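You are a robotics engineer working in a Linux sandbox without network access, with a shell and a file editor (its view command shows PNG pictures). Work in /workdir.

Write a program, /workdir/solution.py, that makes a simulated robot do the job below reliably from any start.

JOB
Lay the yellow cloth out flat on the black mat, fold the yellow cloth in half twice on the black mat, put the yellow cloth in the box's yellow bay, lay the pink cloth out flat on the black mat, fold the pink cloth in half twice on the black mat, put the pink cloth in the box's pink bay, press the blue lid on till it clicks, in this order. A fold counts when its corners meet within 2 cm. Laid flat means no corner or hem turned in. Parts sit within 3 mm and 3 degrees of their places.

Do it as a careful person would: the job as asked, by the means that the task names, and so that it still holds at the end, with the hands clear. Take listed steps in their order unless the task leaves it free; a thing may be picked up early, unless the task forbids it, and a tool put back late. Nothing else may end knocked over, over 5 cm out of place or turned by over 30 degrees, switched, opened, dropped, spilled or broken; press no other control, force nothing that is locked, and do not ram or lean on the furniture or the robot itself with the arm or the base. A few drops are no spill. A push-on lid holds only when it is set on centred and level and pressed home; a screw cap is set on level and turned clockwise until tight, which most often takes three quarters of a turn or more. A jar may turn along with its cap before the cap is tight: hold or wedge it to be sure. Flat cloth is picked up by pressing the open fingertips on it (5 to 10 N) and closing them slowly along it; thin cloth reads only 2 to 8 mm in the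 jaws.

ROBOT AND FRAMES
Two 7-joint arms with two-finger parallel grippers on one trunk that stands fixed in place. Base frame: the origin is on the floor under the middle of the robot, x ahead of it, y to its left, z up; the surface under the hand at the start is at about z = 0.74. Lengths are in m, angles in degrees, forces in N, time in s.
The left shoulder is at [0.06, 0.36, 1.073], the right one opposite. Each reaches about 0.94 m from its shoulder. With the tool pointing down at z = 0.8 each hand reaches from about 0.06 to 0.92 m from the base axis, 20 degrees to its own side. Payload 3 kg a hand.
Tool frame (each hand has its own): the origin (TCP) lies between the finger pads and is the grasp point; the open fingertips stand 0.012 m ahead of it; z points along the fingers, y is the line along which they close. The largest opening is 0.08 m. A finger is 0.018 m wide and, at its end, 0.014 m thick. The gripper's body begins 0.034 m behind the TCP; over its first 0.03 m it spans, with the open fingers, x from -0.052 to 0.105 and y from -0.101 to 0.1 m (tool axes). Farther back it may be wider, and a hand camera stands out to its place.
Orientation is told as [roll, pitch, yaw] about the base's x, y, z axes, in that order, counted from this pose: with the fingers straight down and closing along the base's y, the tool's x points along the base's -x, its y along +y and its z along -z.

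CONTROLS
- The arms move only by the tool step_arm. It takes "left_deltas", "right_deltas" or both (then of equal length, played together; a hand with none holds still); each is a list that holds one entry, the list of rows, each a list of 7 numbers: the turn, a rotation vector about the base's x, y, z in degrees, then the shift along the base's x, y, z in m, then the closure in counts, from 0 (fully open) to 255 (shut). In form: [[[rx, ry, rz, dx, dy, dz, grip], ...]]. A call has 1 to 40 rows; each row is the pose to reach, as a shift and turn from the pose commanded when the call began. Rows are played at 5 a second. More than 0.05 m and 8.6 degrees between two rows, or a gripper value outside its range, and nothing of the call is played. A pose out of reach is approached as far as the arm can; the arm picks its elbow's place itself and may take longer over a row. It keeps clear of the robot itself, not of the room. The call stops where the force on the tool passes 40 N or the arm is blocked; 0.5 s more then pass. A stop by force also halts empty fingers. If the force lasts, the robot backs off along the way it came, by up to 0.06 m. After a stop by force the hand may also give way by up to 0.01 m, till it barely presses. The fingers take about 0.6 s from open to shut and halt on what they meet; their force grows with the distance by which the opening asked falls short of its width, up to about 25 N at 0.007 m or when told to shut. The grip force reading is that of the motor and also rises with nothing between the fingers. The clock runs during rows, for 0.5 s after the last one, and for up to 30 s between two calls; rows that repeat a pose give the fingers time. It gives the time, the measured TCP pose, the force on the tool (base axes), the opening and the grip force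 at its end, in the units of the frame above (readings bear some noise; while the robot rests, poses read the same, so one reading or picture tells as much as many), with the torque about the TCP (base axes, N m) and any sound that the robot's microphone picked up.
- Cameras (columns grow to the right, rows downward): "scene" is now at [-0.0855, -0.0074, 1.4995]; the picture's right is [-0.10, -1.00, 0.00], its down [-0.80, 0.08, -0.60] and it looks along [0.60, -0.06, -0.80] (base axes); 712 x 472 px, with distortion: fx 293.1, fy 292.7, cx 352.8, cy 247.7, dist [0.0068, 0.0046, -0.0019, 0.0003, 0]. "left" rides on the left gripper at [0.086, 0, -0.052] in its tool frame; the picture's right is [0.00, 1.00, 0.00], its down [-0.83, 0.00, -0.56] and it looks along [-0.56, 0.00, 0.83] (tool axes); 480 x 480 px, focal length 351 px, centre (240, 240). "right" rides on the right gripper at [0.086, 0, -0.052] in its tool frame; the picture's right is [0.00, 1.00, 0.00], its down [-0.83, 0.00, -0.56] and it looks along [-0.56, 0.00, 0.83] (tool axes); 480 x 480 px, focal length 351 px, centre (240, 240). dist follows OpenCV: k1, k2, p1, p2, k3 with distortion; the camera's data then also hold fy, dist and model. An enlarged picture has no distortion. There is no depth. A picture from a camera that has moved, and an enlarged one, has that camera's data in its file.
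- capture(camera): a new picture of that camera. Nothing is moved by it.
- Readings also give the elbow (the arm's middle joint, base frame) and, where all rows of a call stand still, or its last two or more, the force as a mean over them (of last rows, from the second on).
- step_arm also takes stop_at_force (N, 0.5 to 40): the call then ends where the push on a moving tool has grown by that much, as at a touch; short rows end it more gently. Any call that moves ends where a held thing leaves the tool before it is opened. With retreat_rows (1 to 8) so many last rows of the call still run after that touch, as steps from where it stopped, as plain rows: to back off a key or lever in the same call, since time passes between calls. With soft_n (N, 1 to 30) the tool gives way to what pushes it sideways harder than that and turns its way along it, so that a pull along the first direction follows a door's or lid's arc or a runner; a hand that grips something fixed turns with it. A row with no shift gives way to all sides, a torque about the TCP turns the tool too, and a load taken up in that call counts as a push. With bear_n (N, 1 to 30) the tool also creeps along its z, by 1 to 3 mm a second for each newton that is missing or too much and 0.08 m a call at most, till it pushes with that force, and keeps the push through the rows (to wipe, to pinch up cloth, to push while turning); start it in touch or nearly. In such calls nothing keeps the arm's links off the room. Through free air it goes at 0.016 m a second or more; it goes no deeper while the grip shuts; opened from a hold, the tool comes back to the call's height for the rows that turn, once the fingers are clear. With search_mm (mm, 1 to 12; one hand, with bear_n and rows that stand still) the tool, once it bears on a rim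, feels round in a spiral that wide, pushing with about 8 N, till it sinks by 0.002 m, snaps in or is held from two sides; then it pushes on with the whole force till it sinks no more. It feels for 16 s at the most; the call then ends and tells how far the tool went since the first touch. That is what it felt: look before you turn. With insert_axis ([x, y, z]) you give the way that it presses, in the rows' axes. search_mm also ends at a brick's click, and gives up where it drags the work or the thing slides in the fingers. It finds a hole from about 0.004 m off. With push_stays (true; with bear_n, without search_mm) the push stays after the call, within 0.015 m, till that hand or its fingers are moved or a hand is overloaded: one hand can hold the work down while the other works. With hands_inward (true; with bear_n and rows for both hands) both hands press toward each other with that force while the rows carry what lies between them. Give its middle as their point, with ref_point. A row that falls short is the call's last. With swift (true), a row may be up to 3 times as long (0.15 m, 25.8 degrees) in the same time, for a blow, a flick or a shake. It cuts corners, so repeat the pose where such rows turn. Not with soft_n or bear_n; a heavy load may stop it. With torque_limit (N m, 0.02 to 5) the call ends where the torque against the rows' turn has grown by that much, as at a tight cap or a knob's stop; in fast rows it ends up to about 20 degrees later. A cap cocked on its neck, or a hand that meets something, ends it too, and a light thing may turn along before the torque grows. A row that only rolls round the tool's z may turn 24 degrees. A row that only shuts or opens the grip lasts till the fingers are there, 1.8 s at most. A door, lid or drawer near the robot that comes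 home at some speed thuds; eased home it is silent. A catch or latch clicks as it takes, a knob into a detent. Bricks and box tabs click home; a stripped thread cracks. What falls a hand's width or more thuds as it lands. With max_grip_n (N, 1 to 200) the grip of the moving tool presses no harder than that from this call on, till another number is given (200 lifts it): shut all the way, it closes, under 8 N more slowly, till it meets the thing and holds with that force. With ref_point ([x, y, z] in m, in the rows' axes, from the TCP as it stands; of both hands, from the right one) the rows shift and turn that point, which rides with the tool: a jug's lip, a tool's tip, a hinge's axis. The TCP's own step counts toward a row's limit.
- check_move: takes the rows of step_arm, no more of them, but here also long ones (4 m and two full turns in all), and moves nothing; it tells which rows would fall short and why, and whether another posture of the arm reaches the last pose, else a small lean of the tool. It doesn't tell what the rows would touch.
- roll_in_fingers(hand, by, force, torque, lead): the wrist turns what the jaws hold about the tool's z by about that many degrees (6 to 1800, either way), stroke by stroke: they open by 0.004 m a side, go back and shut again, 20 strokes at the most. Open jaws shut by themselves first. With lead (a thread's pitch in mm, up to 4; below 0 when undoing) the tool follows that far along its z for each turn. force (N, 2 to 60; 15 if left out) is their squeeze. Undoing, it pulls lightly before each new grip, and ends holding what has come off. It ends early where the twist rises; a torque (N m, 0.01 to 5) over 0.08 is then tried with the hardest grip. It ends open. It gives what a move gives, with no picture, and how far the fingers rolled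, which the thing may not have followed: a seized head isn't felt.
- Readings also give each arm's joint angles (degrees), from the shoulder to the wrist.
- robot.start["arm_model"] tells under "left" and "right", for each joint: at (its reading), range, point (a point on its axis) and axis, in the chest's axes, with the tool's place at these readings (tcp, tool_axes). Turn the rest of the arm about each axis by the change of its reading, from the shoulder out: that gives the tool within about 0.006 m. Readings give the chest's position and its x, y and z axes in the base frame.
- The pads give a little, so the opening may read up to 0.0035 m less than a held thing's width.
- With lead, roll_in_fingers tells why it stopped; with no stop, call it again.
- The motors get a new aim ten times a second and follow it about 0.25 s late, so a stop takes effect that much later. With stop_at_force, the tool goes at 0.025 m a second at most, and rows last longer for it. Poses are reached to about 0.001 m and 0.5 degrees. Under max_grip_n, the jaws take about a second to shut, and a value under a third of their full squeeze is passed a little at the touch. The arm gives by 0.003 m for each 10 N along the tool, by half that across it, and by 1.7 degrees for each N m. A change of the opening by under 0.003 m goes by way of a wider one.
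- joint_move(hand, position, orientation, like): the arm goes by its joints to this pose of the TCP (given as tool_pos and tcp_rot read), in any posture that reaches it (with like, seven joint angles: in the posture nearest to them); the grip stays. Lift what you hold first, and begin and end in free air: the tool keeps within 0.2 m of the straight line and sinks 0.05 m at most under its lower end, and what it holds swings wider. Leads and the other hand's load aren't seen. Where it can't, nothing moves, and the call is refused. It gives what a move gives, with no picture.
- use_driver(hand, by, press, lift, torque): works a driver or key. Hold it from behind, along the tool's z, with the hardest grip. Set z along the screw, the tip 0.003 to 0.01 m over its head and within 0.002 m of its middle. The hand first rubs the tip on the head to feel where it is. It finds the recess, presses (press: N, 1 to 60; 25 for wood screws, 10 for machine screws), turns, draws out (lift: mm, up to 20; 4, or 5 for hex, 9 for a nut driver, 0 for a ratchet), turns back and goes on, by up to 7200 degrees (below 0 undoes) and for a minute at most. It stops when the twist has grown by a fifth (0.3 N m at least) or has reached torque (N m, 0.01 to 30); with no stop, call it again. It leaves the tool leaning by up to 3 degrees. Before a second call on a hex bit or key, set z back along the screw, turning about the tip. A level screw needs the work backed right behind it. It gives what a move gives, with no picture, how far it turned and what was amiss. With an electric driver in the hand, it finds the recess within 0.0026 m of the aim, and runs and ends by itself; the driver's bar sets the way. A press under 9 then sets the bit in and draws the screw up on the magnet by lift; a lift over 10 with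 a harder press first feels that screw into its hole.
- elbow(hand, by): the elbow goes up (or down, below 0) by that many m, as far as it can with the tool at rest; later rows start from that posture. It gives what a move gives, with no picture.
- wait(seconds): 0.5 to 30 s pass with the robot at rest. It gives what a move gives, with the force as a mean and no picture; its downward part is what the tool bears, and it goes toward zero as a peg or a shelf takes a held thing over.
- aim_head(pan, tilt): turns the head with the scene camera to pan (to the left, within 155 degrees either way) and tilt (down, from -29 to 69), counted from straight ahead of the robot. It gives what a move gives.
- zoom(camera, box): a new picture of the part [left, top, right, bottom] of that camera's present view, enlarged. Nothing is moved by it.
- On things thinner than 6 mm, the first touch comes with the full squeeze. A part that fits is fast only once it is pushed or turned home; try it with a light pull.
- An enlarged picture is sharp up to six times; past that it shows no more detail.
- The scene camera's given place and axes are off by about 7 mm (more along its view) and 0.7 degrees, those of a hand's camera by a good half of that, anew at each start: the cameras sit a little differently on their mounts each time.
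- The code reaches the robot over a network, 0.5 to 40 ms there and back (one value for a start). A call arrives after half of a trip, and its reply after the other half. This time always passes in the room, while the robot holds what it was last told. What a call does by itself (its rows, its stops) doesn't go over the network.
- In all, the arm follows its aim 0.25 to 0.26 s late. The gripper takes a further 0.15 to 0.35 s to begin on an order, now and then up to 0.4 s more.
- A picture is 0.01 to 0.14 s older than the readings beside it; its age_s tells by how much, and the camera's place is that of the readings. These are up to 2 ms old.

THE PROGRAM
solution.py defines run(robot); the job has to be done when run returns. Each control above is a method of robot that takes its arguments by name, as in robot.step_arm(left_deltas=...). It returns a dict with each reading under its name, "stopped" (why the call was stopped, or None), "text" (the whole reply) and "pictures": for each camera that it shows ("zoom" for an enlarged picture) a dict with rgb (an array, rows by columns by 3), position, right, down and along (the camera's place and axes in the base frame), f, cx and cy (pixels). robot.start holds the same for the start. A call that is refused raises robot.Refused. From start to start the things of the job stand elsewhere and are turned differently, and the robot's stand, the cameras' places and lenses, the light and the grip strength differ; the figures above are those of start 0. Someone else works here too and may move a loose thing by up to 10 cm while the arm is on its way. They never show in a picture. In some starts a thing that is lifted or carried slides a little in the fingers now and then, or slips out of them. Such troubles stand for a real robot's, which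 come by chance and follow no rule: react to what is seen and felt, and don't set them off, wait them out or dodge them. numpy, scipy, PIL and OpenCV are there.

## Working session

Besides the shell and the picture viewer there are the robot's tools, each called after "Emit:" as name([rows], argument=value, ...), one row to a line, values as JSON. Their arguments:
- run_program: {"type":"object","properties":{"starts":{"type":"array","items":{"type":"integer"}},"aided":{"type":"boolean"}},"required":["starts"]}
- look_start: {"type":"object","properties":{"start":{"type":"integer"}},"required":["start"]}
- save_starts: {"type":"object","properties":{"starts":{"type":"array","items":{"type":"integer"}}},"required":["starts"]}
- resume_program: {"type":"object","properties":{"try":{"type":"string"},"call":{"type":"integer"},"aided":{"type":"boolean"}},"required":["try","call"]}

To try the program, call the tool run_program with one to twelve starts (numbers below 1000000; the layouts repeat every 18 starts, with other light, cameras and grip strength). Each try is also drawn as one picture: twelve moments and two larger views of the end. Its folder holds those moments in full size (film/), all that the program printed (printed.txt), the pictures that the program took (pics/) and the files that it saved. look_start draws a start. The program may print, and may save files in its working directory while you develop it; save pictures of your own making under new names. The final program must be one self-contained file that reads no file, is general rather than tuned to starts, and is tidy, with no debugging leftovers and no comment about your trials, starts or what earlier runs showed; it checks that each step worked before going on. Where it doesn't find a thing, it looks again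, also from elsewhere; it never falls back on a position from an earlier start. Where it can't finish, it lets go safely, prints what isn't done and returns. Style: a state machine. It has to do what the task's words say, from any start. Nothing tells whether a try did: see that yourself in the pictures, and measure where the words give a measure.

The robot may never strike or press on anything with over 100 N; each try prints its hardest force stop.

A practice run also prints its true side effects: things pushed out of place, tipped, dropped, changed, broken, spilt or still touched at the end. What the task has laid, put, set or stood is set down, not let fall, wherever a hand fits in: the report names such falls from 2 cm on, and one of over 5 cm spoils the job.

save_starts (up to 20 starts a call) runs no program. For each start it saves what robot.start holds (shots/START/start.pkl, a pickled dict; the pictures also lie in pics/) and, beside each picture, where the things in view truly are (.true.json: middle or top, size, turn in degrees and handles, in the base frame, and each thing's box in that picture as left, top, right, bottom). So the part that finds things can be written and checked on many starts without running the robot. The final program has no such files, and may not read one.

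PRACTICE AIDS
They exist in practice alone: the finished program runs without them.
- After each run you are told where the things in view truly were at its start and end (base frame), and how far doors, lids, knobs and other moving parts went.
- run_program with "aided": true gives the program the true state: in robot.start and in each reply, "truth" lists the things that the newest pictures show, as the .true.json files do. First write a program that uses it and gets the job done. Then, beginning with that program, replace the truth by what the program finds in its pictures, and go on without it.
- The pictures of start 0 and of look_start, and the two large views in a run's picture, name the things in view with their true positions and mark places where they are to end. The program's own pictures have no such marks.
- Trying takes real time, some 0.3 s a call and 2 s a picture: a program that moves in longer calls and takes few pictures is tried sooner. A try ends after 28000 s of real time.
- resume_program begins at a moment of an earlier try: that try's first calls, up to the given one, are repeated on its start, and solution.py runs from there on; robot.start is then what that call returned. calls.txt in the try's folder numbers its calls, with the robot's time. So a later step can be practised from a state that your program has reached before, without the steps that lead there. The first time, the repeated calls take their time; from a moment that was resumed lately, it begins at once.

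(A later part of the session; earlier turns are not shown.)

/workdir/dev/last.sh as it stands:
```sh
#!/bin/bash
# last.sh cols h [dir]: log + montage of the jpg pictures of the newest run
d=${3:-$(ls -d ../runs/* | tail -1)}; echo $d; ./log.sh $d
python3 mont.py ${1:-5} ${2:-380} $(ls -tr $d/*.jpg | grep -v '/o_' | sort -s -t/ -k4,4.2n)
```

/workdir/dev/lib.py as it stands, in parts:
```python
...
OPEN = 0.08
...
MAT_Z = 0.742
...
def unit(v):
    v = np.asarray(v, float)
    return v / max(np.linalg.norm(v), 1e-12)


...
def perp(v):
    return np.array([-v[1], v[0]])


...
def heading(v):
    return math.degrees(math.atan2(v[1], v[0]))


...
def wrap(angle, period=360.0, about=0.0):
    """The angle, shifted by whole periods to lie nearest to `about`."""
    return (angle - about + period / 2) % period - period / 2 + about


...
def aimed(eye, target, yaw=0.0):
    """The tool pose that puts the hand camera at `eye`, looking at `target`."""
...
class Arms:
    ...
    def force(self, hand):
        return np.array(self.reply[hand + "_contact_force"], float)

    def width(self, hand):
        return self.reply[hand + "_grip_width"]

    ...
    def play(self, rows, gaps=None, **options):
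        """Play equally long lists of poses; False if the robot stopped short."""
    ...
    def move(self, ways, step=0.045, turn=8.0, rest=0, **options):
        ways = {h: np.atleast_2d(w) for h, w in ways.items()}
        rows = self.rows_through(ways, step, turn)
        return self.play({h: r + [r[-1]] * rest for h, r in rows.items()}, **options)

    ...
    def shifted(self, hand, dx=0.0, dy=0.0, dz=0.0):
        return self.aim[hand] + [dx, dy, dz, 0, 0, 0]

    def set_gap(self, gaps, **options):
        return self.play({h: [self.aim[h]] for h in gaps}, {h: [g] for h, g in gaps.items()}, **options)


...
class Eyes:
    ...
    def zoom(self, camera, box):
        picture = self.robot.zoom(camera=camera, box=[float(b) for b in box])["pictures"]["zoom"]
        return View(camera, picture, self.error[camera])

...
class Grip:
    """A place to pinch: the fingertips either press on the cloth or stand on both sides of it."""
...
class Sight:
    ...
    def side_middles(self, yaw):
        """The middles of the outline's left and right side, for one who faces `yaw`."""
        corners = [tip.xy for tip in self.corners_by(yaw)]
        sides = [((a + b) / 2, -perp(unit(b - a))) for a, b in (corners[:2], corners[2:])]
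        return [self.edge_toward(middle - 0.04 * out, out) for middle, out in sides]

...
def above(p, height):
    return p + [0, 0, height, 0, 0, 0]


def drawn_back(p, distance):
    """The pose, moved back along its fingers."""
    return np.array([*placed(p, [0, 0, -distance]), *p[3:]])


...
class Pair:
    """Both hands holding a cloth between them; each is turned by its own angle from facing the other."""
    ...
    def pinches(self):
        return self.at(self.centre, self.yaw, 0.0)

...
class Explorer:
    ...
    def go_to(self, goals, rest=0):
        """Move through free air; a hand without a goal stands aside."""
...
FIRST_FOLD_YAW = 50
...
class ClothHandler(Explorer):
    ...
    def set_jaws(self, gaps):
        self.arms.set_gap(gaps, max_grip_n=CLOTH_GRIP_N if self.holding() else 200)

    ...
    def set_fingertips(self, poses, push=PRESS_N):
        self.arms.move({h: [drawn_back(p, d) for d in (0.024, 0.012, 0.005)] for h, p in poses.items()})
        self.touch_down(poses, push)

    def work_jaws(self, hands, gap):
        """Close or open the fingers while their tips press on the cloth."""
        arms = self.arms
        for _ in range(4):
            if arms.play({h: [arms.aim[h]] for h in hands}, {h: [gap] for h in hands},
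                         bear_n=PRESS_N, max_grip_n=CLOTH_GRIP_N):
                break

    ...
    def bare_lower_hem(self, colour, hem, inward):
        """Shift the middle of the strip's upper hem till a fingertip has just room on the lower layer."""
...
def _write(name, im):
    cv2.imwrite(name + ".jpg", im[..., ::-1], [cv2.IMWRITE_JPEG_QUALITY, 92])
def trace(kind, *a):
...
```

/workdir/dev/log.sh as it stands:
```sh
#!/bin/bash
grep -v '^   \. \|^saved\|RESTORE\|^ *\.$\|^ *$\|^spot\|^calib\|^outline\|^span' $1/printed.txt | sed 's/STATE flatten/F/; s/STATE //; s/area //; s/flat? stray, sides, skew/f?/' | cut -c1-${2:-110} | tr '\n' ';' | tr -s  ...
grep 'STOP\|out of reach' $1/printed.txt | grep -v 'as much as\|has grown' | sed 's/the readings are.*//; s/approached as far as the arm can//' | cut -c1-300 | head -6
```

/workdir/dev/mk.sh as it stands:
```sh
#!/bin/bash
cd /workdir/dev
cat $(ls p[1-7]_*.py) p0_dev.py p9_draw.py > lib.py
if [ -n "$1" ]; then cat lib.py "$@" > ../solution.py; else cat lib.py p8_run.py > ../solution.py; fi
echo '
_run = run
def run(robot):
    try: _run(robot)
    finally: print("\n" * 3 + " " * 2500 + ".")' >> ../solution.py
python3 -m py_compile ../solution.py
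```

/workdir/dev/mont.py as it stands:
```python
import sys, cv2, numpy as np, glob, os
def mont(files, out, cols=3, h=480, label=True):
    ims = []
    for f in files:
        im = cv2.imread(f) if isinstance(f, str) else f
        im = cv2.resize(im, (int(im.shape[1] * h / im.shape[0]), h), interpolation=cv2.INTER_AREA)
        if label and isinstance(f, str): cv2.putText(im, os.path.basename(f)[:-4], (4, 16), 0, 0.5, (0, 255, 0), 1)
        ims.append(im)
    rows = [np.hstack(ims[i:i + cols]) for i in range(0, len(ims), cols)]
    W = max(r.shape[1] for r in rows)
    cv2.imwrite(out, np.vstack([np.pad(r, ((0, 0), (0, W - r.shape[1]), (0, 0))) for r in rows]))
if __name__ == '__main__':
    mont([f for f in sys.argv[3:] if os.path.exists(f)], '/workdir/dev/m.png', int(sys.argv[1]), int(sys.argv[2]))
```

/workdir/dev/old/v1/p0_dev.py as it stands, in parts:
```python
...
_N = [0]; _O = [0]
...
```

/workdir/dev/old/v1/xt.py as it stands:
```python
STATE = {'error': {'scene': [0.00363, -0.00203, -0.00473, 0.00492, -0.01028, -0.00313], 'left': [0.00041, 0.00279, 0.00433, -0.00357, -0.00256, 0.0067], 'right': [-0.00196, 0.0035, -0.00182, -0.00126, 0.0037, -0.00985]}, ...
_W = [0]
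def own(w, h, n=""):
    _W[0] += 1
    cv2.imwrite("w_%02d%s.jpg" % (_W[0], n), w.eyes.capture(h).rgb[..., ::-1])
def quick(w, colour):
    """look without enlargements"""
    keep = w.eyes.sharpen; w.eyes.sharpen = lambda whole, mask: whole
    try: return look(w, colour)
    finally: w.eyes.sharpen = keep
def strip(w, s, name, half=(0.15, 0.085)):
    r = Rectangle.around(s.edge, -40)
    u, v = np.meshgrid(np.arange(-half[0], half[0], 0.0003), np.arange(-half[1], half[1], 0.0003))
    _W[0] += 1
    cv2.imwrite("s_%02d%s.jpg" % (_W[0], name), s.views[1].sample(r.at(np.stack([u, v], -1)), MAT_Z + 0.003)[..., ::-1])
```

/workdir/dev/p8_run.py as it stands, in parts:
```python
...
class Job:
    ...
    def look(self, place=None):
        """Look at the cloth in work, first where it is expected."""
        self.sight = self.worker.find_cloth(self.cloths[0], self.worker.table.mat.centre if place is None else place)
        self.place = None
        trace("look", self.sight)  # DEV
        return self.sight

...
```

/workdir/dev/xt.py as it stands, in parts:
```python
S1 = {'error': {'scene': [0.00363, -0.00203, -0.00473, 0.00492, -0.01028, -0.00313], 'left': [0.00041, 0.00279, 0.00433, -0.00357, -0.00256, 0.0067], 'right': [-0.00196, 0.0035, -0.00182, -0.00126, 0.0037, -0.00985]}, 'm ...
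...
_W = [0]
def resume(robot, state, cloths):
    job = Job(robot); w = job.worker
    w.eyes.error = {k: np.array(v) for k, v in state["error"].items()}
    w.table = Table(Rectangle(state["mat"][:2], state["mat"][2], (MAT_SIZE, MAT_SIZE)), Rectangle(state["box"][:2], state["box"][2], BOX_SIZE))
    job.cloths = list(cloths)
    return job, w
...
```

```bash
cd /workdir/runs; for r in 012_start5 013_start5 014_start5 015_start5 016*; do echo "== $r"; ls $r | tr '\n' ' '; grep -v '^ *$' $r/printed.txt | grep -v '^   \. ' | cut -c1-140 | head -14; done; sed -n '/^def run/,$p' ../dev/old/e9.py | cut -c1-220; sed -n '30,60p' ../dev/old/e12.py | cut -c1-200
```

```text
== 012_start5
01_sight.jpg 01_sight.pkl calls.txt film film.png pics printed.txt solution.py w_1a.jpg w_1b.jpg w_1c.jpg w_1d.jpg w_2a.jpg w_2b.jpg w_2c.jpg w_2d.jpg w_3a.jpg w_3b.jpg w_3c.jpg w_3d.jpg saved 01_sight real 7
   area 0.0329 rect [0.527 0.026] [0.264 0.138] -34 fill 0.902
TRIAL 1 0.025 0.005 2 1
TRIAL 2 0.025 0.005 0 0
TRIAL 3 0.045 -0.01 1 1
== 013_start5
01_sight.jpg 01_sight.pkl 02_sight.jpg 02_sight.pkl 03_sight.jpg 03_sight.pkl 04_sight.jpg 04_sight.pkl 99_sight.jpg calls.txt film film.png pics printed.txt snap_01376.jpg snap_01391.jpg snap_01568.jpg snap_01585.jpg snap_01747.jpg snap_01774_hang.jpg snap_01796_half.jpg snap_01811_down.jpg solution.py saved 01_sight real 116
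   area 0.0488 rect [0.551 0.023] [0.244 0.229] -4 fill 0.873
   moments {'left': 0.091, 'right': 0.08}
   widths [0.0068, 0.0018]
   span 0.23998816183443838 False
saved 02_sight real 150
   area 0.0274 rect [0.563 0.045] [0.241 0.219] 2 fill 0.52
   moments {'left': -0.033, 'right': 0.045}
   widths [0.0001, 0.0]
saved 03_sight real 173
   area 0.028 rect [0.562 0.046] [0.242 0.216] 2 fill 0.535
   moments {'right': 0.08}
   widths [0.0077]
saved 04_sight real 201
== 014_start5
01_sight.jpg 01_sight.pkl 02_sight.jpg 02_sight.pkl calls.txt film film.png pics printed.txt solution.py w_0a.jpg w_0c.jpg w_0d.jpg w_1a.jpg w_1c.jpg w_1d.jpg w_2a.jpg w_2c.jpg w_2d.jpg w_3a.jpg w_3c.jpg w_3d.jpg saved 01_sight real 6
   area 0.0488 rect [0.551 0.023] [0.244 0.229] -4 fill 0.873
[{'name': 'yellow cloth', 'centre': [0.554, 0.028, 0.749], 'corners': [[0.668, 0.129, 0.752], [0.449, 0.142, 0.752], [0.425, -0.083, 0.743],
TRIAL 0 0.025 0.005 3 1
  moment (-0.171, np.float64(5.9), np.float64(0.7555))
  moment (0.05, np.float64(3.8), np.float64(0.7553))
  width 0.0 (-0.054, np.float64(9.0), np.float64(0.7557))
  width 0.0 False
TRIAL 1 0.025 0.005 6 1
  moment (-0.172, np.float64(5.1), np.float64(0.7571))
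  moment (-0.119, np.float64(4.5), np.float64(0.7565))
  width 0.0019 (-0.034, np.float64(7.3), np.float64(0.7592))
  width 0.0019 True
TRIAL 2 0.018 0.007 4 1
== 015_start5
01_sight.jpg 01_sight.pkl 02_sight.jpg 02_sight.pkl calls.txt film film.png pics printed.txt solution.py w_01.jpg w_02.jpg w_03.jpg w_04.jpg w_05.jpg w_06.jpg w_07.jpg saved 01_sight real 6
   area 0.0329 rect [0.527 0.026] [0.264 0.138] -34 fill 0.902
   TRUE [[0.667, 0.014, 0.754], [0.484, 0.131, 0.754], [0.389, 0.043, 0.746], [0.604, -0.098, 0.743]] top 0.769 d [217, 280, 129, 130, 259, 
edge [0.41995274 0.09692825] [ 0.63364124 -0.04456936] [ 0.83385271 -0.55198701]
  moment (-0.139, 5.8, 0.7555)
  width 0.0097 (0.003, 5.0, 0.7562)
saved 02_sight real 40
   area 0.0227 rect [0.543 0.01 ] [0.215 0.147] -31 fill 0.719
   TRUE [[0.666, 0.012, 0.754], [0.556, 0.084, 0.76], [0.421, 0.004, 0.762], [0.604, -0.098, 0.743]] top 0.774 d [132, 245, 127, 157, 189, 2
                                                                                                                                            
== 016_start5
01_sight.jpg 01_sight.pkl 02_sight.jpg 02_sight.pkl calls.txt film film.png pics printed.txt solution.py w_01a.jpg w_02a.jpg w_03a.jpg w_04b.jpg w_05b.jpg w_06b.jpg w_07c.jpg w_08c.jpg w_09c.jpg saved 01_sight real 7
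   area 0.0329 rect [0.527 0.026] [0.265 0.138] -34 fill 0.901
TRIAL a
  moment (-0.112, 8.2, 0.7554)
  width 0.0242 (0.058, 6.4, 0.7556)
  width 0.0083 (-0.04, 7.6, 0.756)
  width 0.0077
TRIAL b
  moment (-0.141, 3.1, 0.7563)
  width 0.0387 (-0.026, 3.5, 0.7561)
  width 0.0041 (-0.041, 3.0, 0.7562)
  width 0.0041
TRIAL c
  moment (-0.177, 3.7, 0.7542)
def run(robot):
    w = Work(robot); w.restore(STATE); w.wholes = {}
    s = w.look("yellow"); r = report(s)
    short = int(np.argmin(r.size)); out = r.axes[short] * np.sign(r.axes[short] @ direction(-120)); along = perp(out)
    far = along * np.sign(along[0])
    pts = outline(s.footprint, s.grid)
    near = lambda q: pts[np.argmin(np.linalg.norm(pts - q, axis=1))]
    e1 = near(r.centre + far * 0.14 + out * 0.015)
    w.arms.travel({"left": pose(e1, 0.9, -30), "right": aimed([*(e1 + direction(-85) * 0.27), MAT_Z + 0.15], [*e1, MAT_Z], 95)})
    scoop(w, "1", e1, far, 0.025, 0.005, 2, 1)
    w.wholes = {}
    e2 = near(r.centre - out * 0.1 + far * 0.02)
    w.arms.travel({"left": pose(e2, 0.9, -30), "right": aimed([*(e2 + direction(-60) * 0.27), MAT_Z + 0.17], [*e2, MAT_Z], 120)})
    scoop(w, "2", e2, -out, 0.025, 0.005, 0, 0)
    w.wholes = {}
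    e3 = near(r.centre + out * 0.1 - far * 0.03)
    w.arms.travel({"left": pose(e3, 0.9, -30), "right": aimed([*(e3 + direction(-60) * 0.27), MAT_Z + 0.17], [*e3, MAT_Z], 120)})
    scoop(w, "3", e3, out, 0.045, -0.01, 1, 1)
        way[-1] = leaned(way[-1], -go, 25 * k)
    for part in (way[:3], way[3:6], way[6:9], way[9:]):
        arms.move({h: part}); watch(w, "right", mid, half=0.1)
    arms.set_gap({h: 0.03}); watch(w, "right", mid, half=0.1)
    arms.move({h: [arms.shifted(h, *(go * 0.012), 0.012), arms.shifted(h, *(go * 0.025), 0.04), arms.shifted(h, *(go * 0.025), 0.08)]})
    watch(w, "right", mid, half=0.1)
    s = w.look("yellow"); r = report(s); truth(w, "yellow")
```

```bash
cd /workdir/dev; grep -v '^ *$' ../runs/014_start5/printed.txt | grep 'TRIAL\|width' | cut -c1-60 | tr '\n' ';'; python3 mont.py 6 300 ../runs/012_start5/w_*.jpg ../runs/014_start5/w_*.jpg ../runs/015_start5/w_0[1-7].jpg
```

```text
TRIAL 0 0.025 0.005 3 1;  width 0.0 (-0.054, np.float64(9.0), np.float64(0.7557));  width 0.0 False;TRIAL 1 0.025 0.005 6 1;  width 0.0019 (-0.034, np.float64(7.3), np.float64(0.7592));  width 0.0019 True;TRIAL 2 0.018 0.007 4 1;  width 0.0 (-0.163, np.float64(11.8), np.float64(0.7556));  width 0.0 True;TRIAL 3 0.035 0.007 3 1;  width 0.005 (0.056, np.float64(4.3), np.float64(0.7562));  width 0.0023 True;
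```

View /workdir/dev/m.png

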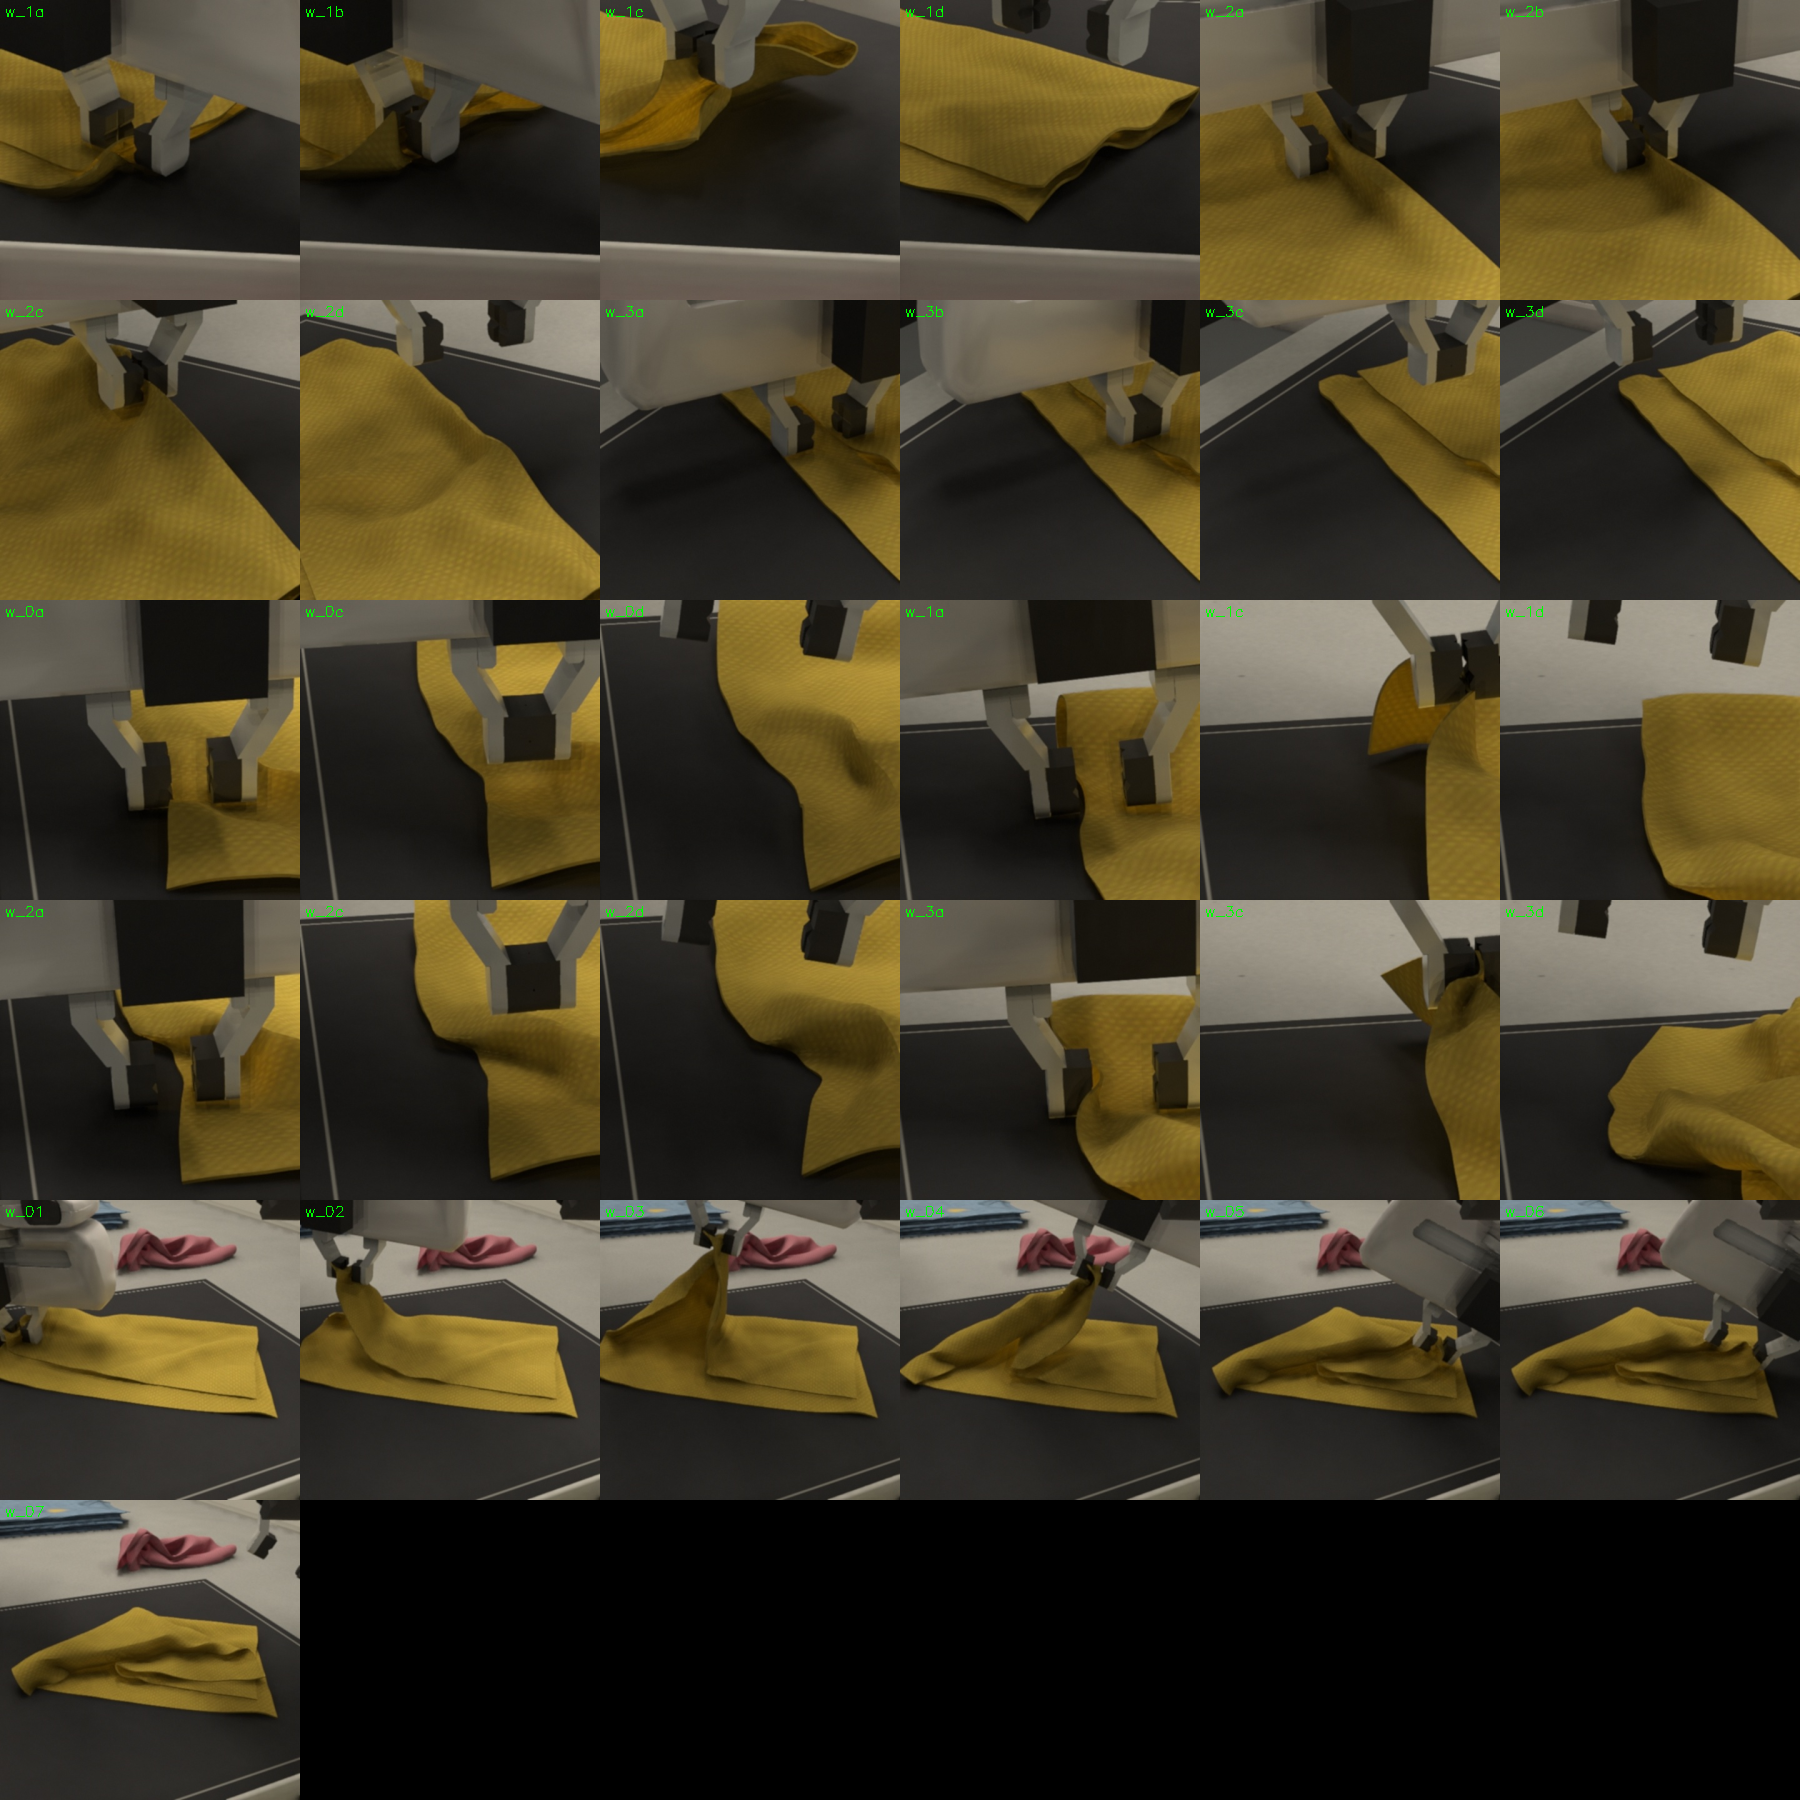

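```bash
cd /workdir/dev; wc -c old/e1[3-7].py old/e2*.py old/x[123h].py e3[3-7].py | tr '\n' ' '; echo; for f in old/e13.py old/e14.py old/e16.py old/e15.py; do echo "== $f"; grep -v '^STATE' $f | cut -c1-190 | head -32; done
```

```text
 2262 old/e13.py  2493 old/e14.py  1775 old/e15.py  1889 old/e16.py  1459 old/e17.py  1298 old/e2.py   385 old/e20.py  2067 old/e21.py  1263 old/e22.py  1407 old/e23.py  1132 old/e24.py   477 old/e25.py  1082 old/e26.py   248 old/e27.py  2028 old/e28.py  1363 old/e29.py  6257 old/x1.py  3719 old/x2.py  1665 old/x3.py   853 old/xh.py  1284 e33.py   195 e34.py  1170 e35.py  1487 e36.py   397 e37.py 39655 total 
== old/e13.py
def grab(w, h, p, gap, shift, push=6, steps=6, lift=None, name=""):
    arms = w.arms
    arms.gap[h] = gap
    out = tool_axes(p)[:2, 1] * (np.sign(tool_axes(p)[:2, 1] @ -shift) or 1)
    arms.move({h: p + [0, 0, 0.06, 0, 0, 0]})
    arms.play({h: [p + [0, 0, dz, 0, 0, 0] for dz in (0.03, 0.016, 0.007)]})
    w.touch_down([h], push)
    print("  moment", mom(w, h, out))
    t = [*p[:2], MAT_Z]
    gaps = np.linspace(gap, 0, steps + 1)[1:]
    rows = [arms.shifted(h, *(shift * (gap - g) / 2)) for g in gaps]
    for part in (slice(0, steps // 2), slice(steps // 2, steps)):
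        for _ in range(3):
            ok = arms.play({h: rows[part]}, {h: list(gaps[part])}, bear_n=push)
            if ok: break
            print(arms.reply["stopped"])
        print("  width", arms.width(h), mom(w, h, out))
        if part.start == 0: watch(w, "right", t, name, half=0.05)
    here = arms.aim[h].copy()
    arms.move({h: arms.shifted(h, *(lift * 0.015), 0.05)}, step=0.02)
    print("  width", arms.width(h))
    watch(w, "right", t, name, half=0.05)
    arms.move({h: pose(p[:2] - lift * 0.01, PINCH_Z + 0.008, p[5])}, step=0.015)
    arms.set_gap({h: 0.04})
    arms.move({h: arms.shifted(h, dz=0.06)})
    watch(w, "right", t, name, half=0.05)

def run(robot):
    w = Work(robot); w.restore(STATE); w.wholes = {}; arms = w.arms
    s = w.look("yellow"); r = report(s)
    a, b = [min(s.tips, key=lambda t: dist(t.xy, q)) for q in ((0.604, -0.098), (0.667, 0.014))]
    go = perp(unit(b.xy - a.xy)); go *= np.sign(go[0])
== old/e14.py
def pinch2(w, poses, gap=0.036, push=6, step=0.006):
    arms = w.arms
    for h in poses: arms.gap[h] = gap
    ways = {h: [p + [0, 0, 0.075, 0, 0, 0]] for h, p in poses.items()}
    for h in HANDS:
        if h not in poses: ways[h] = [w.parked(h)]
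    arms.travel(ways, rest=0)
    arms.play({h: [p + [0, 0, dz, 0, 0, 0] for dz in (0.045, 0.024, 0.012, 0.005)] for h, p in poses.items()})
    w.touch_down(poses, push)
    print("  moment", [mom(w, h, tool_axes(p)[:2, 1]) for h, p in poses.items()])
    for _ in range(4):
        now = max(arms.width(h) for h in poses)
        gaps = list(np.linspace(now, 0, max(2, round(now / step) + 1))[1:])
        if arms.play({h: [arms.aim[h]] * len(gaps) for h in poses}, {h: gaps for h in poses}, bear_n=push): break
    print("   widths", [arms.width(h) for h in poses])

def hang_fold2(w, ends, insets, half, phi1, way, gap=0.036, low=0.008):
    arms = w.arms
    (a, ia), (b, ib) = sorted(zip(ends, insets), key=lambda p: -p[0][1])
    u = unit(a - b); a = a - u * ia; b = b + u * ib
    phi, span, centre = wrap(heading(a - b) - 90), dist(a, b), (a + b) / 2
    lean = 15 if span < 0.15 else 0
    print("FOLD phi", round(phi), "span", round(span, 3))
    pinch2(w, facing(centre, phi, span, PINCH_Z + 0.009 * math.sin(math.radians(lean)), lean), gap)
    go = way * direction(phi1); c = w.table.mat.centre
    top = PINCH_Z + half + 0.02
    arms.move({h: facing(centre, phi, span, top, lean)[h] for h in HANDS}, step=0.03)
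    w.snap()
    start = c - go * (half / 2 + 0.05)
    seq = [facing(centre + (start - centre) * k / 6, phi + (phi1 - phi) * k / 6, span, top, lean) for k in range(1, 7)]
    arms.move({h: [s[h] for s in seq] for h in HANDS}, rest=3)
    w.snap()
== old/e16.py
def lever(w, h):
    y = tool_axes(w.arms.aim[h])[:2, 1]
    f = w.arms.force(h)[2]
    return -float(np.array(w.arms.reply[h + "_moment"])[:2] @ perp(y)) / max(f, 1)

def own(w, h, n):
    _W[0] += 1
    cv2.imwrite("w_%02d%s.jpg" % (_W[0], n), w.eyes.zoom(h, [130, 170, 350, 390]).rgb[..., ::-1])

def ptrial(w, poses, gap, push, mode, pics=True):
    arms = w.arms
    for h in poses: arms.gap[h] = gap
    arms.move({h: [p + [0, 0, dz, 0, 0, 0] for dz in (0.02, 0.01, 0.004)] for h, p in poses.items()})
    w.touch_down(poses, push)
    t0 = arms.reply["time_s"]
    print("TRIAL", gap, push, mode, [(round(lever(w, h) * 1000), round(float(arms.force(h)[2]), 1), round(float(arms.aim[h][2]), 4)) for h in poses])
    if pics: own(w, "right", "a")
    if mode == "steps":
        gaps = list(np.linspace(gap, 0, round(gap / 0.006) + 1)[1:])
    else:
        gaps = [0.0]
    ok = arms.play({h: [arms.aim[h]] * len(gaps) for h in poses}, {h: gaps for h in poses}, bear_n=push)
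    print("  ->", ok, [arms.width(h) for h in poses], [arms.reply[h + "_grip_force"] for h in poses], round(arms.reply["time_s"] - t0, 1))
    if pics: own(w, "right", "b")
    arms.play({h: [arms.aim[h]] for h in poses}, {h: [gap] for h in poses}, bear_n=push)
    arms.move({h: arms.shifted(h, dz=0.02) for h in poses})

def run(robot):
    w = Work(robot); w.restore(STATE); w.wholes = {}; arms = w.arms
    s = w.look("yellow"); r = report(s); cs = corners_of(s, r)
    for gap, inset, push, mode in ((0.03, 0.03, 6, "steps"), (0.03, 0.03, 10, "steps"), (0.03, 0.03, 10, "one"), (0.04, 0.035, 6, "one"), (0.04, 0.035, 10, "steps"), (0.04, 0.035, 10, "one")
        poses = w.plan_pair(cs[1], cs[2], s, inset)[1]
== old/e15.py
def relay2(w, s, a, b, way, psi, gap, side_in, hem_in, push, wide, shut, back=0.0):
    arms, table = w.arms, w.table
    a, b = sorted((a.xy, b.xy), key=lambda p: -p[1]); u = unit(a - b); phi = wrap(heading(u) - 90); go = way * direction(phi)
    yaws = {h: -SIDE[h] * (psi if way < 0 else 180 - psi) for h in HANDS}
    pinches = {h: pose(c - SIDE[h] * u * side_in - go * hem_in, PINCH_Z, phi + yaws[h]) for h, c in zip(HANDS, (a, b))}
    pinch2(w, pinches, gap, 5, shut)
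    span = dist(pinches["left"][:2], pinches["right"][:2]) - 0.004
    way = -way if phi > 200 else way
    up = table.abreast(-0.19 * way, 1.02, span, yaws)
    arms.move({h: [arms.shifted(h, dz=0.1), up[h]] for h in HANDS})
    grip(w)
    span = min((w.stretch(0.25, 1.5) or span) - 0.004, 0.26)
    end = 0.12 - hem_in - 0.01
    seq = [table.abreast(-0.18 * way, 0.995, span, yaws), table.abreast((end - 0.01 + back) * way, PINCH_Z + 0.018 + back, span, yaws), table.abreast(end * way, PINCH_Z + 0.005, span, yaws)]
    arms.move({h: [q[h] for q in seq] for h in HANDS})
    grip(w)
    w.touch_down(HANDS, push)
    for h in HANDS: own(w, h, "a")
    arms.play({h: [arms.aim[h]] for h in HANDS}, {h: [wide] for h in HANDS}, bear_n=push)
    for h in HANDS: own(w, h, "b")
    arms.move({h: [arms.shifted(h, dz=0.015), arms.shifted(h, dz=0.09)] for h in HANDS})

def run(robot):
    w = Work(robot); w.restore(STATE); w.wholes = {}; arms = w.arms
    way = -1
    for args in ((60, 0.042, 0.022, 0.028, 4, 0.048, (0.0028, 0.0034)), (60, 0.042, 0.022, 0.028, 4, 0.048, (0.0038, 0.0031))):
        s = w.look("yellow"); r = report(s); cs = corners_of(s, r)
        a, b = (cs[1], cs[2]) if way < 0 else (cs[0], cs[3])
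        relay2(w, s, a, b, way, *args)
    s = w.look("yellow"); r = report(s)
```

```bash
cd /workdir/dev; grep -n 'capture\|zoom' ../runs/056_start1/calls.txt | sed -n '1,200p' | awk -F'[: ]+' '{printf "%s ", $2}' | cut -c1-600; echo; sed -n '228,275p' ../runs/056_start1/calls.txt | cut -c1-70 | tr '\n' ';'
cat > e38.py <<'E'
def run(robot):
    job, w = resume(robot, S1, ["pink"]); arms = w.arms
    s = job.look()
    hem, spine = s.side_middles(FIRST_FOLD_YAW - 90); inward = unit(spine - hem)
    pair = Pair({"left": Grip(hem + inward * 0.012), "right": Grip(spine - inward * 0.012)}, lean=20)
    poses = pair.pinches(); yaw = wrap(heading(inward), about=-90)
    watch = aimed([*(hem - inward * 0.15), MAT_Z + 0.12], [*(hem + inward * 0.03), MAT_Z + 0.01], yaw)
    w.set_jaws({"right": 0.044, "left": OPEN})
    w.go_to({"right": above(poses["right"], 0.075), "left": watch})
    w.set_fingertips({"right": poses["right"]}); w.work_jaws(["right"], 0.0); print(arms.width("right"))
    def pic():
        _W[0] += 1; _write("%02d_w%02d" % (_N[0], _W[0]), w.eyes.zoom("left", [40, 40, 440, 440]).rgb[::-1, ::-1][::-1, ::-1])
    pic()
    for dz, d in ((0.02, 0), (0.02, 0), (0.02, 0), (0.02, -0.01), (0.0, -0.02), (0.02, -0.02)):
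        arms.move({"right": arms.shifted("right", *(inward * d), dz)}, step=0.02); pic()
E
./mk.sh p8_run.py xt.py e38.py
```

```text
2 3 5 6 8 9 11 12 13 15 16 17 28 29 30 31 32 33 34 35 36 37 47 48 49 50 51 52 53 54 55 56 69 70 71 72 73 74 75 76 77 78 98 99 100 101 102 103 104 105 106 107 122 124 125 126 127 128 129 130 131 132 133 141 142 143 144 145 146 147 148 149 150 158 159 160 161 162 163 164 165 166 167 175 176 177 178 179 180 181 182 183 184 197 198 199 200 201 202 203 204 205 206 215 216 217 218 219 220 221 222 223 224 232 233 234 235 236 237 238 239 240 241 247 248 255 256 257 258 259 260 261 262 263 264 266 267 275 276 284 285 293 294 304 305 316 317 328 329 331 337 338 339 340 342 343 354 355 357 358 360 361 36

228 261.2 s step_arm;229 262.7 s step_arm;230 264.0 s step_arm;231 267.0 s step_arm;232 267.0 s capture;233 267.0 s capture;234 267.2 s zoom;235 267.2 s zoom;236 267.3 s zoom;237 267.4 s zoom;238 267.5 s zoom;239 267.6 s zoom;240 267.6 s zoom;241 267.6 s zoom;242 273.4 s step_arm;243 275.4 s step_arm;244 277.5 s step_arm;245 278.6 s step_arm;246 282.7 s step_arm;247 282.7 s zoom;248 282.8 s zoom;249 284.3 s step_arm;250 287.2 s step_arm;251 290.0 s step_arm;252 291.1 s step_arm;253 292.2 s step_arm;254 295.5 s step_arm;255 295.5 s capture;256 295.5 s capture;257 295.6 s zoom;258 295.7 s zoom;259 295.7 s zoom;260 295.8 s zoom;261 295.9 s zoom;262 296.0 s zoom;263 296.0 s zoom;264 296.1 s zoom;265 302.9 s step_arm;266 302.9 s capture;267 302.9 s zoom;268 304.5 s step_arm;269 305.9 s step_arm;270 307.8 s step_arm;271 308.9 s step_arm;272 309.8 s step_arm;273 310.9 s step_arm;274 312.5 s step_arm;275 312.5 s capture;
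```

Emit:
resume_program(try="046_start1", call=254)

```text
start 1: the program ran to its end; ended at 318 s after 28 calls; force stops 0; side effects: wipe pink is still touched; picture: runs/057_start1/film.png
truly, at the start (base frame, m): yellow cloth middle [0.449, 0.402, 0.761]; black mat top [0.545, 0.07, 0.742], turned -90.0 degrees; box's yellow bay top [0.467, -0.205, 0.744], turned -90.0 degrees; pink cloth middle [0.72, 0.404, 0.755]; box's pink bay top [0.642, -0.205, 0.744], turned -90.0 degrees; blue lid middle [0.555, -0.412, 0.757], turned -93.0 degrees; grey wipe box middle [0.555, -0.205, 0.76], turned -90.0 degrees; folded work t-shirt middle [0.575, 0.728, 0.769], turned -89.0 degrees; folded work t-shirt middle [0.571, 0.718, 0.749], turned -91.0 degrees
truly, at the end (base frame, m): yellow cloth middle [0.449, 0.402, 0.761]; black mat top [0.545, 0.07, 0.742], turned -90.0 degrees; box's yellow bay top [0.467, -0.205, 0.744], turned -90.0 degrees; pink cloth middle [0.544, 0.088, 0.782]; box's pink bay top [0.642, -0.205, 0.744], turned -90.0 degrees; blue lid middle [0.555, -0.412, 0.757], turned -93.0 degrees; grey wipe box middle [0.555, -0.205, 0.76], turned -90.0 degrees
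                                                                                                                                                                                                                                                                                                                                                                                                                                                                                                                                                                                                                                                                                                                                                                                                                                                                                                                                                                                                                                                                                                                                                                                                                                                                                                                                                                                                                                                                                                                                                                                                                                                                                                                                                                                                                                                                                                                                                                                                                                                                                                                                                                                                                                                                                                                                                                                                                                                                                                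                                                                                                  .
```

```bash
cd /workdir/dev; ./last.sh 4 400
```

```text
../runs/057_start1
 0.0323 [0.2585 0.127 ] yaw -39 fill 0.984 at [0.538 0.076];0.0037;
```

View /workdir/dev/m.png

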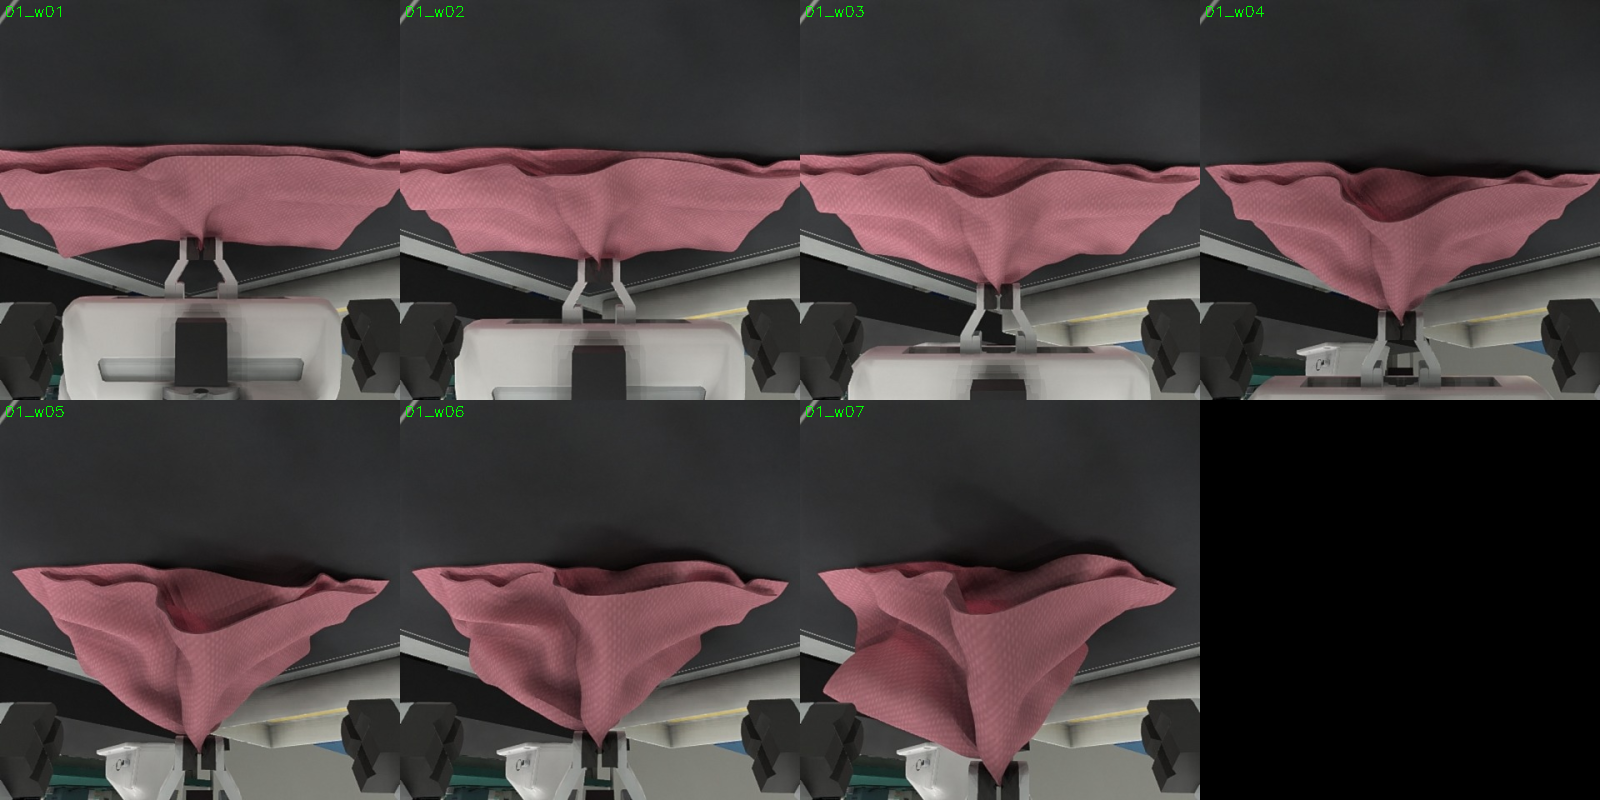

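```bash
cd /workdir/dev; cat > e38.py <<'E'
def gather(w, p, gap, push, grip=25, h="left", undo=True):
    arms = w.arms
    arms.set_gap({h: gap}, max_grip_n=200)
    w.go_to({h: above(p, 0.04)}) if arms.aim[h][2] > 0.83 else None
    w.set_fingertips({h: p}, push)
    z0, f0 = arms.aim[h][2], arms.force(h)[2]
    for _ in range(3):
        if arms.play({h: [arms.aim[h]]}, {h: [0.0]}, bear_n=push, max_grip_n=grip): break
    print("T", gap, push, "z %.4f f %.0f -> z %.4f f %.0f" % (z0, f0, arms.aim[h][2], arms.force(h)[2]), "w", arms.width(h), arms.reply[h + "_grip_force"]); trace("own", w, h)
    if undo:
        for _ in range(3):
            if arms.play({h: [arms.aim[h]]}, {h: [gap]}, bear_n=min(push, 6), max_grip_n=grip): break
        arms.move({h: drawn_back(arms.aim[h], 0.03)})
def run(robot):
    job, w = resume(robot, S1, ["pink"]); arms = w.arms
    s = job.look()
    hem, spine = s.side_middles(FIRST_FOLD_YAW - 90); inward = unit(spine - hem); along = perp(inward)
    for k, (inset, lean, gap, push) in enumerate(((0.010, 0, 0.034, 10), (0.010, 0, 0.034, 18), (0.010, 0, 0.034, 28), (0.002, 0, 0.034, 10), (0.002, 0, 0.034, 20), (0.0055, 22, 0.034, 10), (0.0055, 22, 0.034, 20), (0.0, 0, 0.05, 10))):
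        off = along * (-0.06, 0.0, 0.06)[k % 3]
        pair = Pair({"left": Grip(hem + inward * inset + off), "right": Grip(spine + off)}, lean=lean)
        gather(w, pair.pinches()["left"], gap, push, grip=200)
    trace("shape", "strip", job.look())
E
./mk.sh p8_run.py xt.py e38.py
```

```text
(no output)
```

Emit:
resume_program(try="046_start1", call=254)

```text
start 1: the program ran to its end; ended at 383 s after 78 calls; force stops 0; side effects: none; picture: runs/058_start1/film.png
truly, at the start (base frame, m): yellow cloth middle [0.449, 0.402, 0.761]; black mat top [0.545, 0.07, 0.742], turned -90.0 degrees; box's yellow bay top [0.467, -0.205, 0.744], turned -90.0 degrees; pink cloth middle [0.72, 0.404, 0.755]; box's pink bay top [0.642, -0.205, 0.744], turned -90.0 degrees; blue lid middle [0.555, -0.412, 0.757], turned -93.0 degrees; grey wipe box middle [0.555, -0.205, 0.76], turned -90.0 degrees; folded work t-shirt middle [0.575, 0.728, 0.769], turned -89.0 degrees; folded work t-shirt middle [0.571, 0.718, 0.749], turned -91.0 degrees
truly, at the end (base frame, m): yellow cloth middle [0.449, 0.402, 0.761]; black mat top [0.545, 0.07, 0.742], turned -90.0 degrees; box's yellow bay top [0.467, -0.205, 0.744], turned -90.0 degrees; pink cloth middle [0.547, 0.083, 0.746]; box's pink bay top [0.642, -0.205, 0.744], turned -90.0 degrees; blue lid middle [0.555, -0.412, 0.757], turned -93.0 degrees; grey wipe box middle [0.555, -0.205, 0.76], turned -90.0 degrees
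                                                                                                                                                                                                                                                                                                                                                                                                                                                                                                                                                                                                                                                                                                                                                                                                                                                                                                                                                                                                                                                                                                                                                                                                                                                                                                                                                                                                                                                                                                                                                                                                                                                                                                                                                                                                                                                                                                                                                                                                                                                                                                                                                                                                                                                                                                                                                                                                                                                                                                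                                                                                                  .
```

```bash
cd /workdir/dev; ./last.sh 5 330
```

```text
../runs/058_start1
 0.0323 [0.2586 0.1271] yaw -39 fill 0.983 at [0.538 0.076];T 0.034 10 z 0.7568 f 12 -> z 0.7568 f 9 w 0.0022 41.3;T 0.034 18 z 0.7567 f 18 -> z 0.7566 f 19 w 0.0071 7.8;T 0.034 28 z 0.7564 f 28 -> z 0.7565 f 27 w 0.0076 6.9;T 0.034 10 z 0.7569 f 6 -> z 0.7573 f 10 w 0.0024 10.5;T 0.034 20 z 0.7566 f 21 -> z 0.7567 f 19 w 0.006 5.3;T 0.034 10 z 0.7586 f 11 -> z 0.7587 f 10 w 0.0029 8.7;T 0.034 20 z 0.7587 f 19 -> z 0.7586 f 19 w 0.0039 41.1;T 0.05 10 z 0.7568 f 12 -> z 0.7569 f 9 w 0.0026 41.1; 0.0310 [0.2572 0.1411] yaw -42 fill 0.855 at [0.552 0.089];
```

View /workdir/dev/m.png

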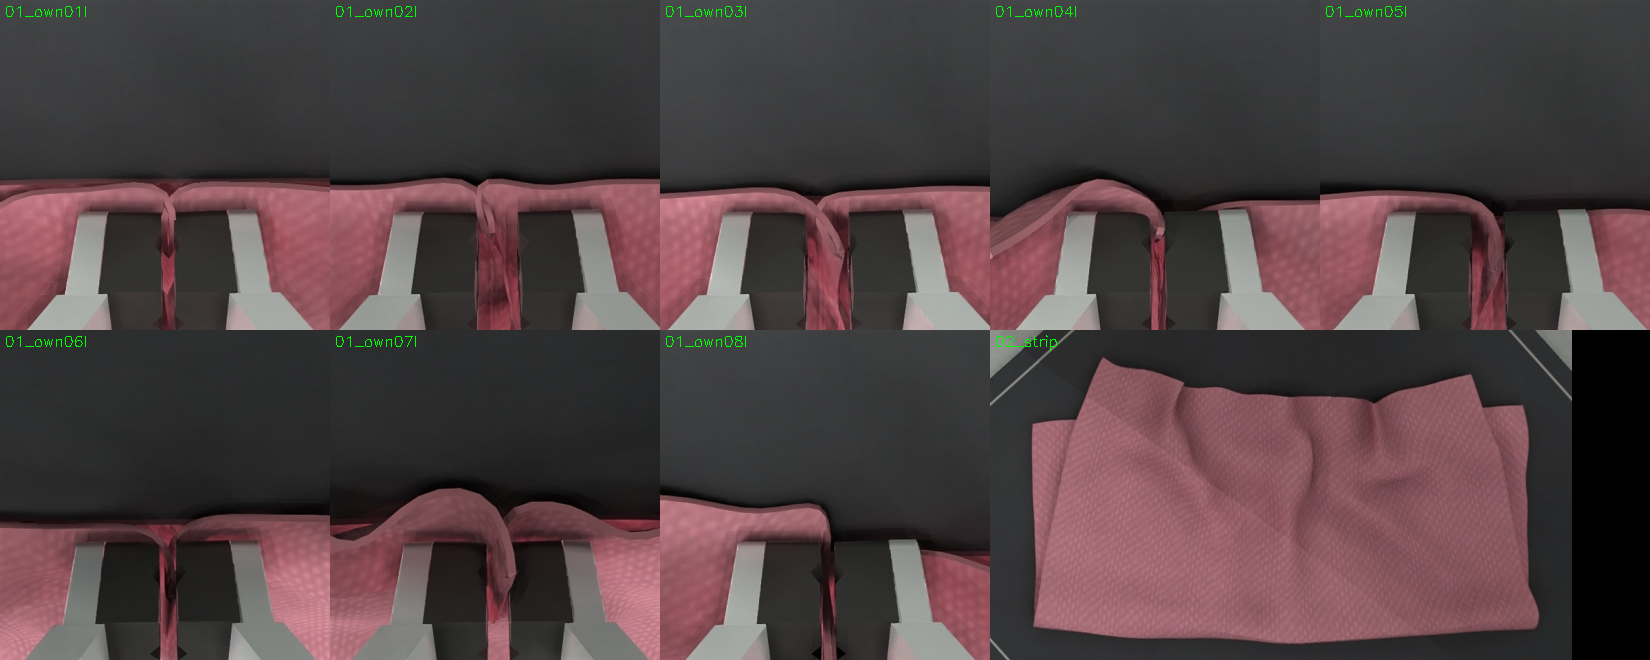

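```bash
cd /workdir/dev; cat > e39.py <<'E'
def run(robot):
    job, w = resume(robot, S1, ["pink"]); arms = w.arms
    s = job.look()
    hem, spine = s.side_middles(FIRST_FOLD_YAW - 90); inward = unit(spine - hem); along = perp(inward)
    hem = w.bare_lower_hem("pink", hem, inward)
    for k, (inset, lean, gap, push) in enumerate(((0.0055, 22, 0.034, 5), (0.0055, 22, 0.034, 10), (0.0055, 22, 0.034, 16), (0.0055, 22, 0.046, 10), (0.003, 10, 0.034, 10), (0.0, 0, 0.034, 10))):
        pair = Pair({"left": Grip(hem + inward * inset), "right": Grip(spine)}, lean=lean)
        gather(w, pair.pinches()["left"], gap, push, grip=200)
    trace("shape", "strip", job.look())
E
sed -n '1,/^def run/p' e38.py | head -n -1 > xg.py
./mk.sh p8_run.py xt.py xg.py e39.py
```

```text
(no output)
```

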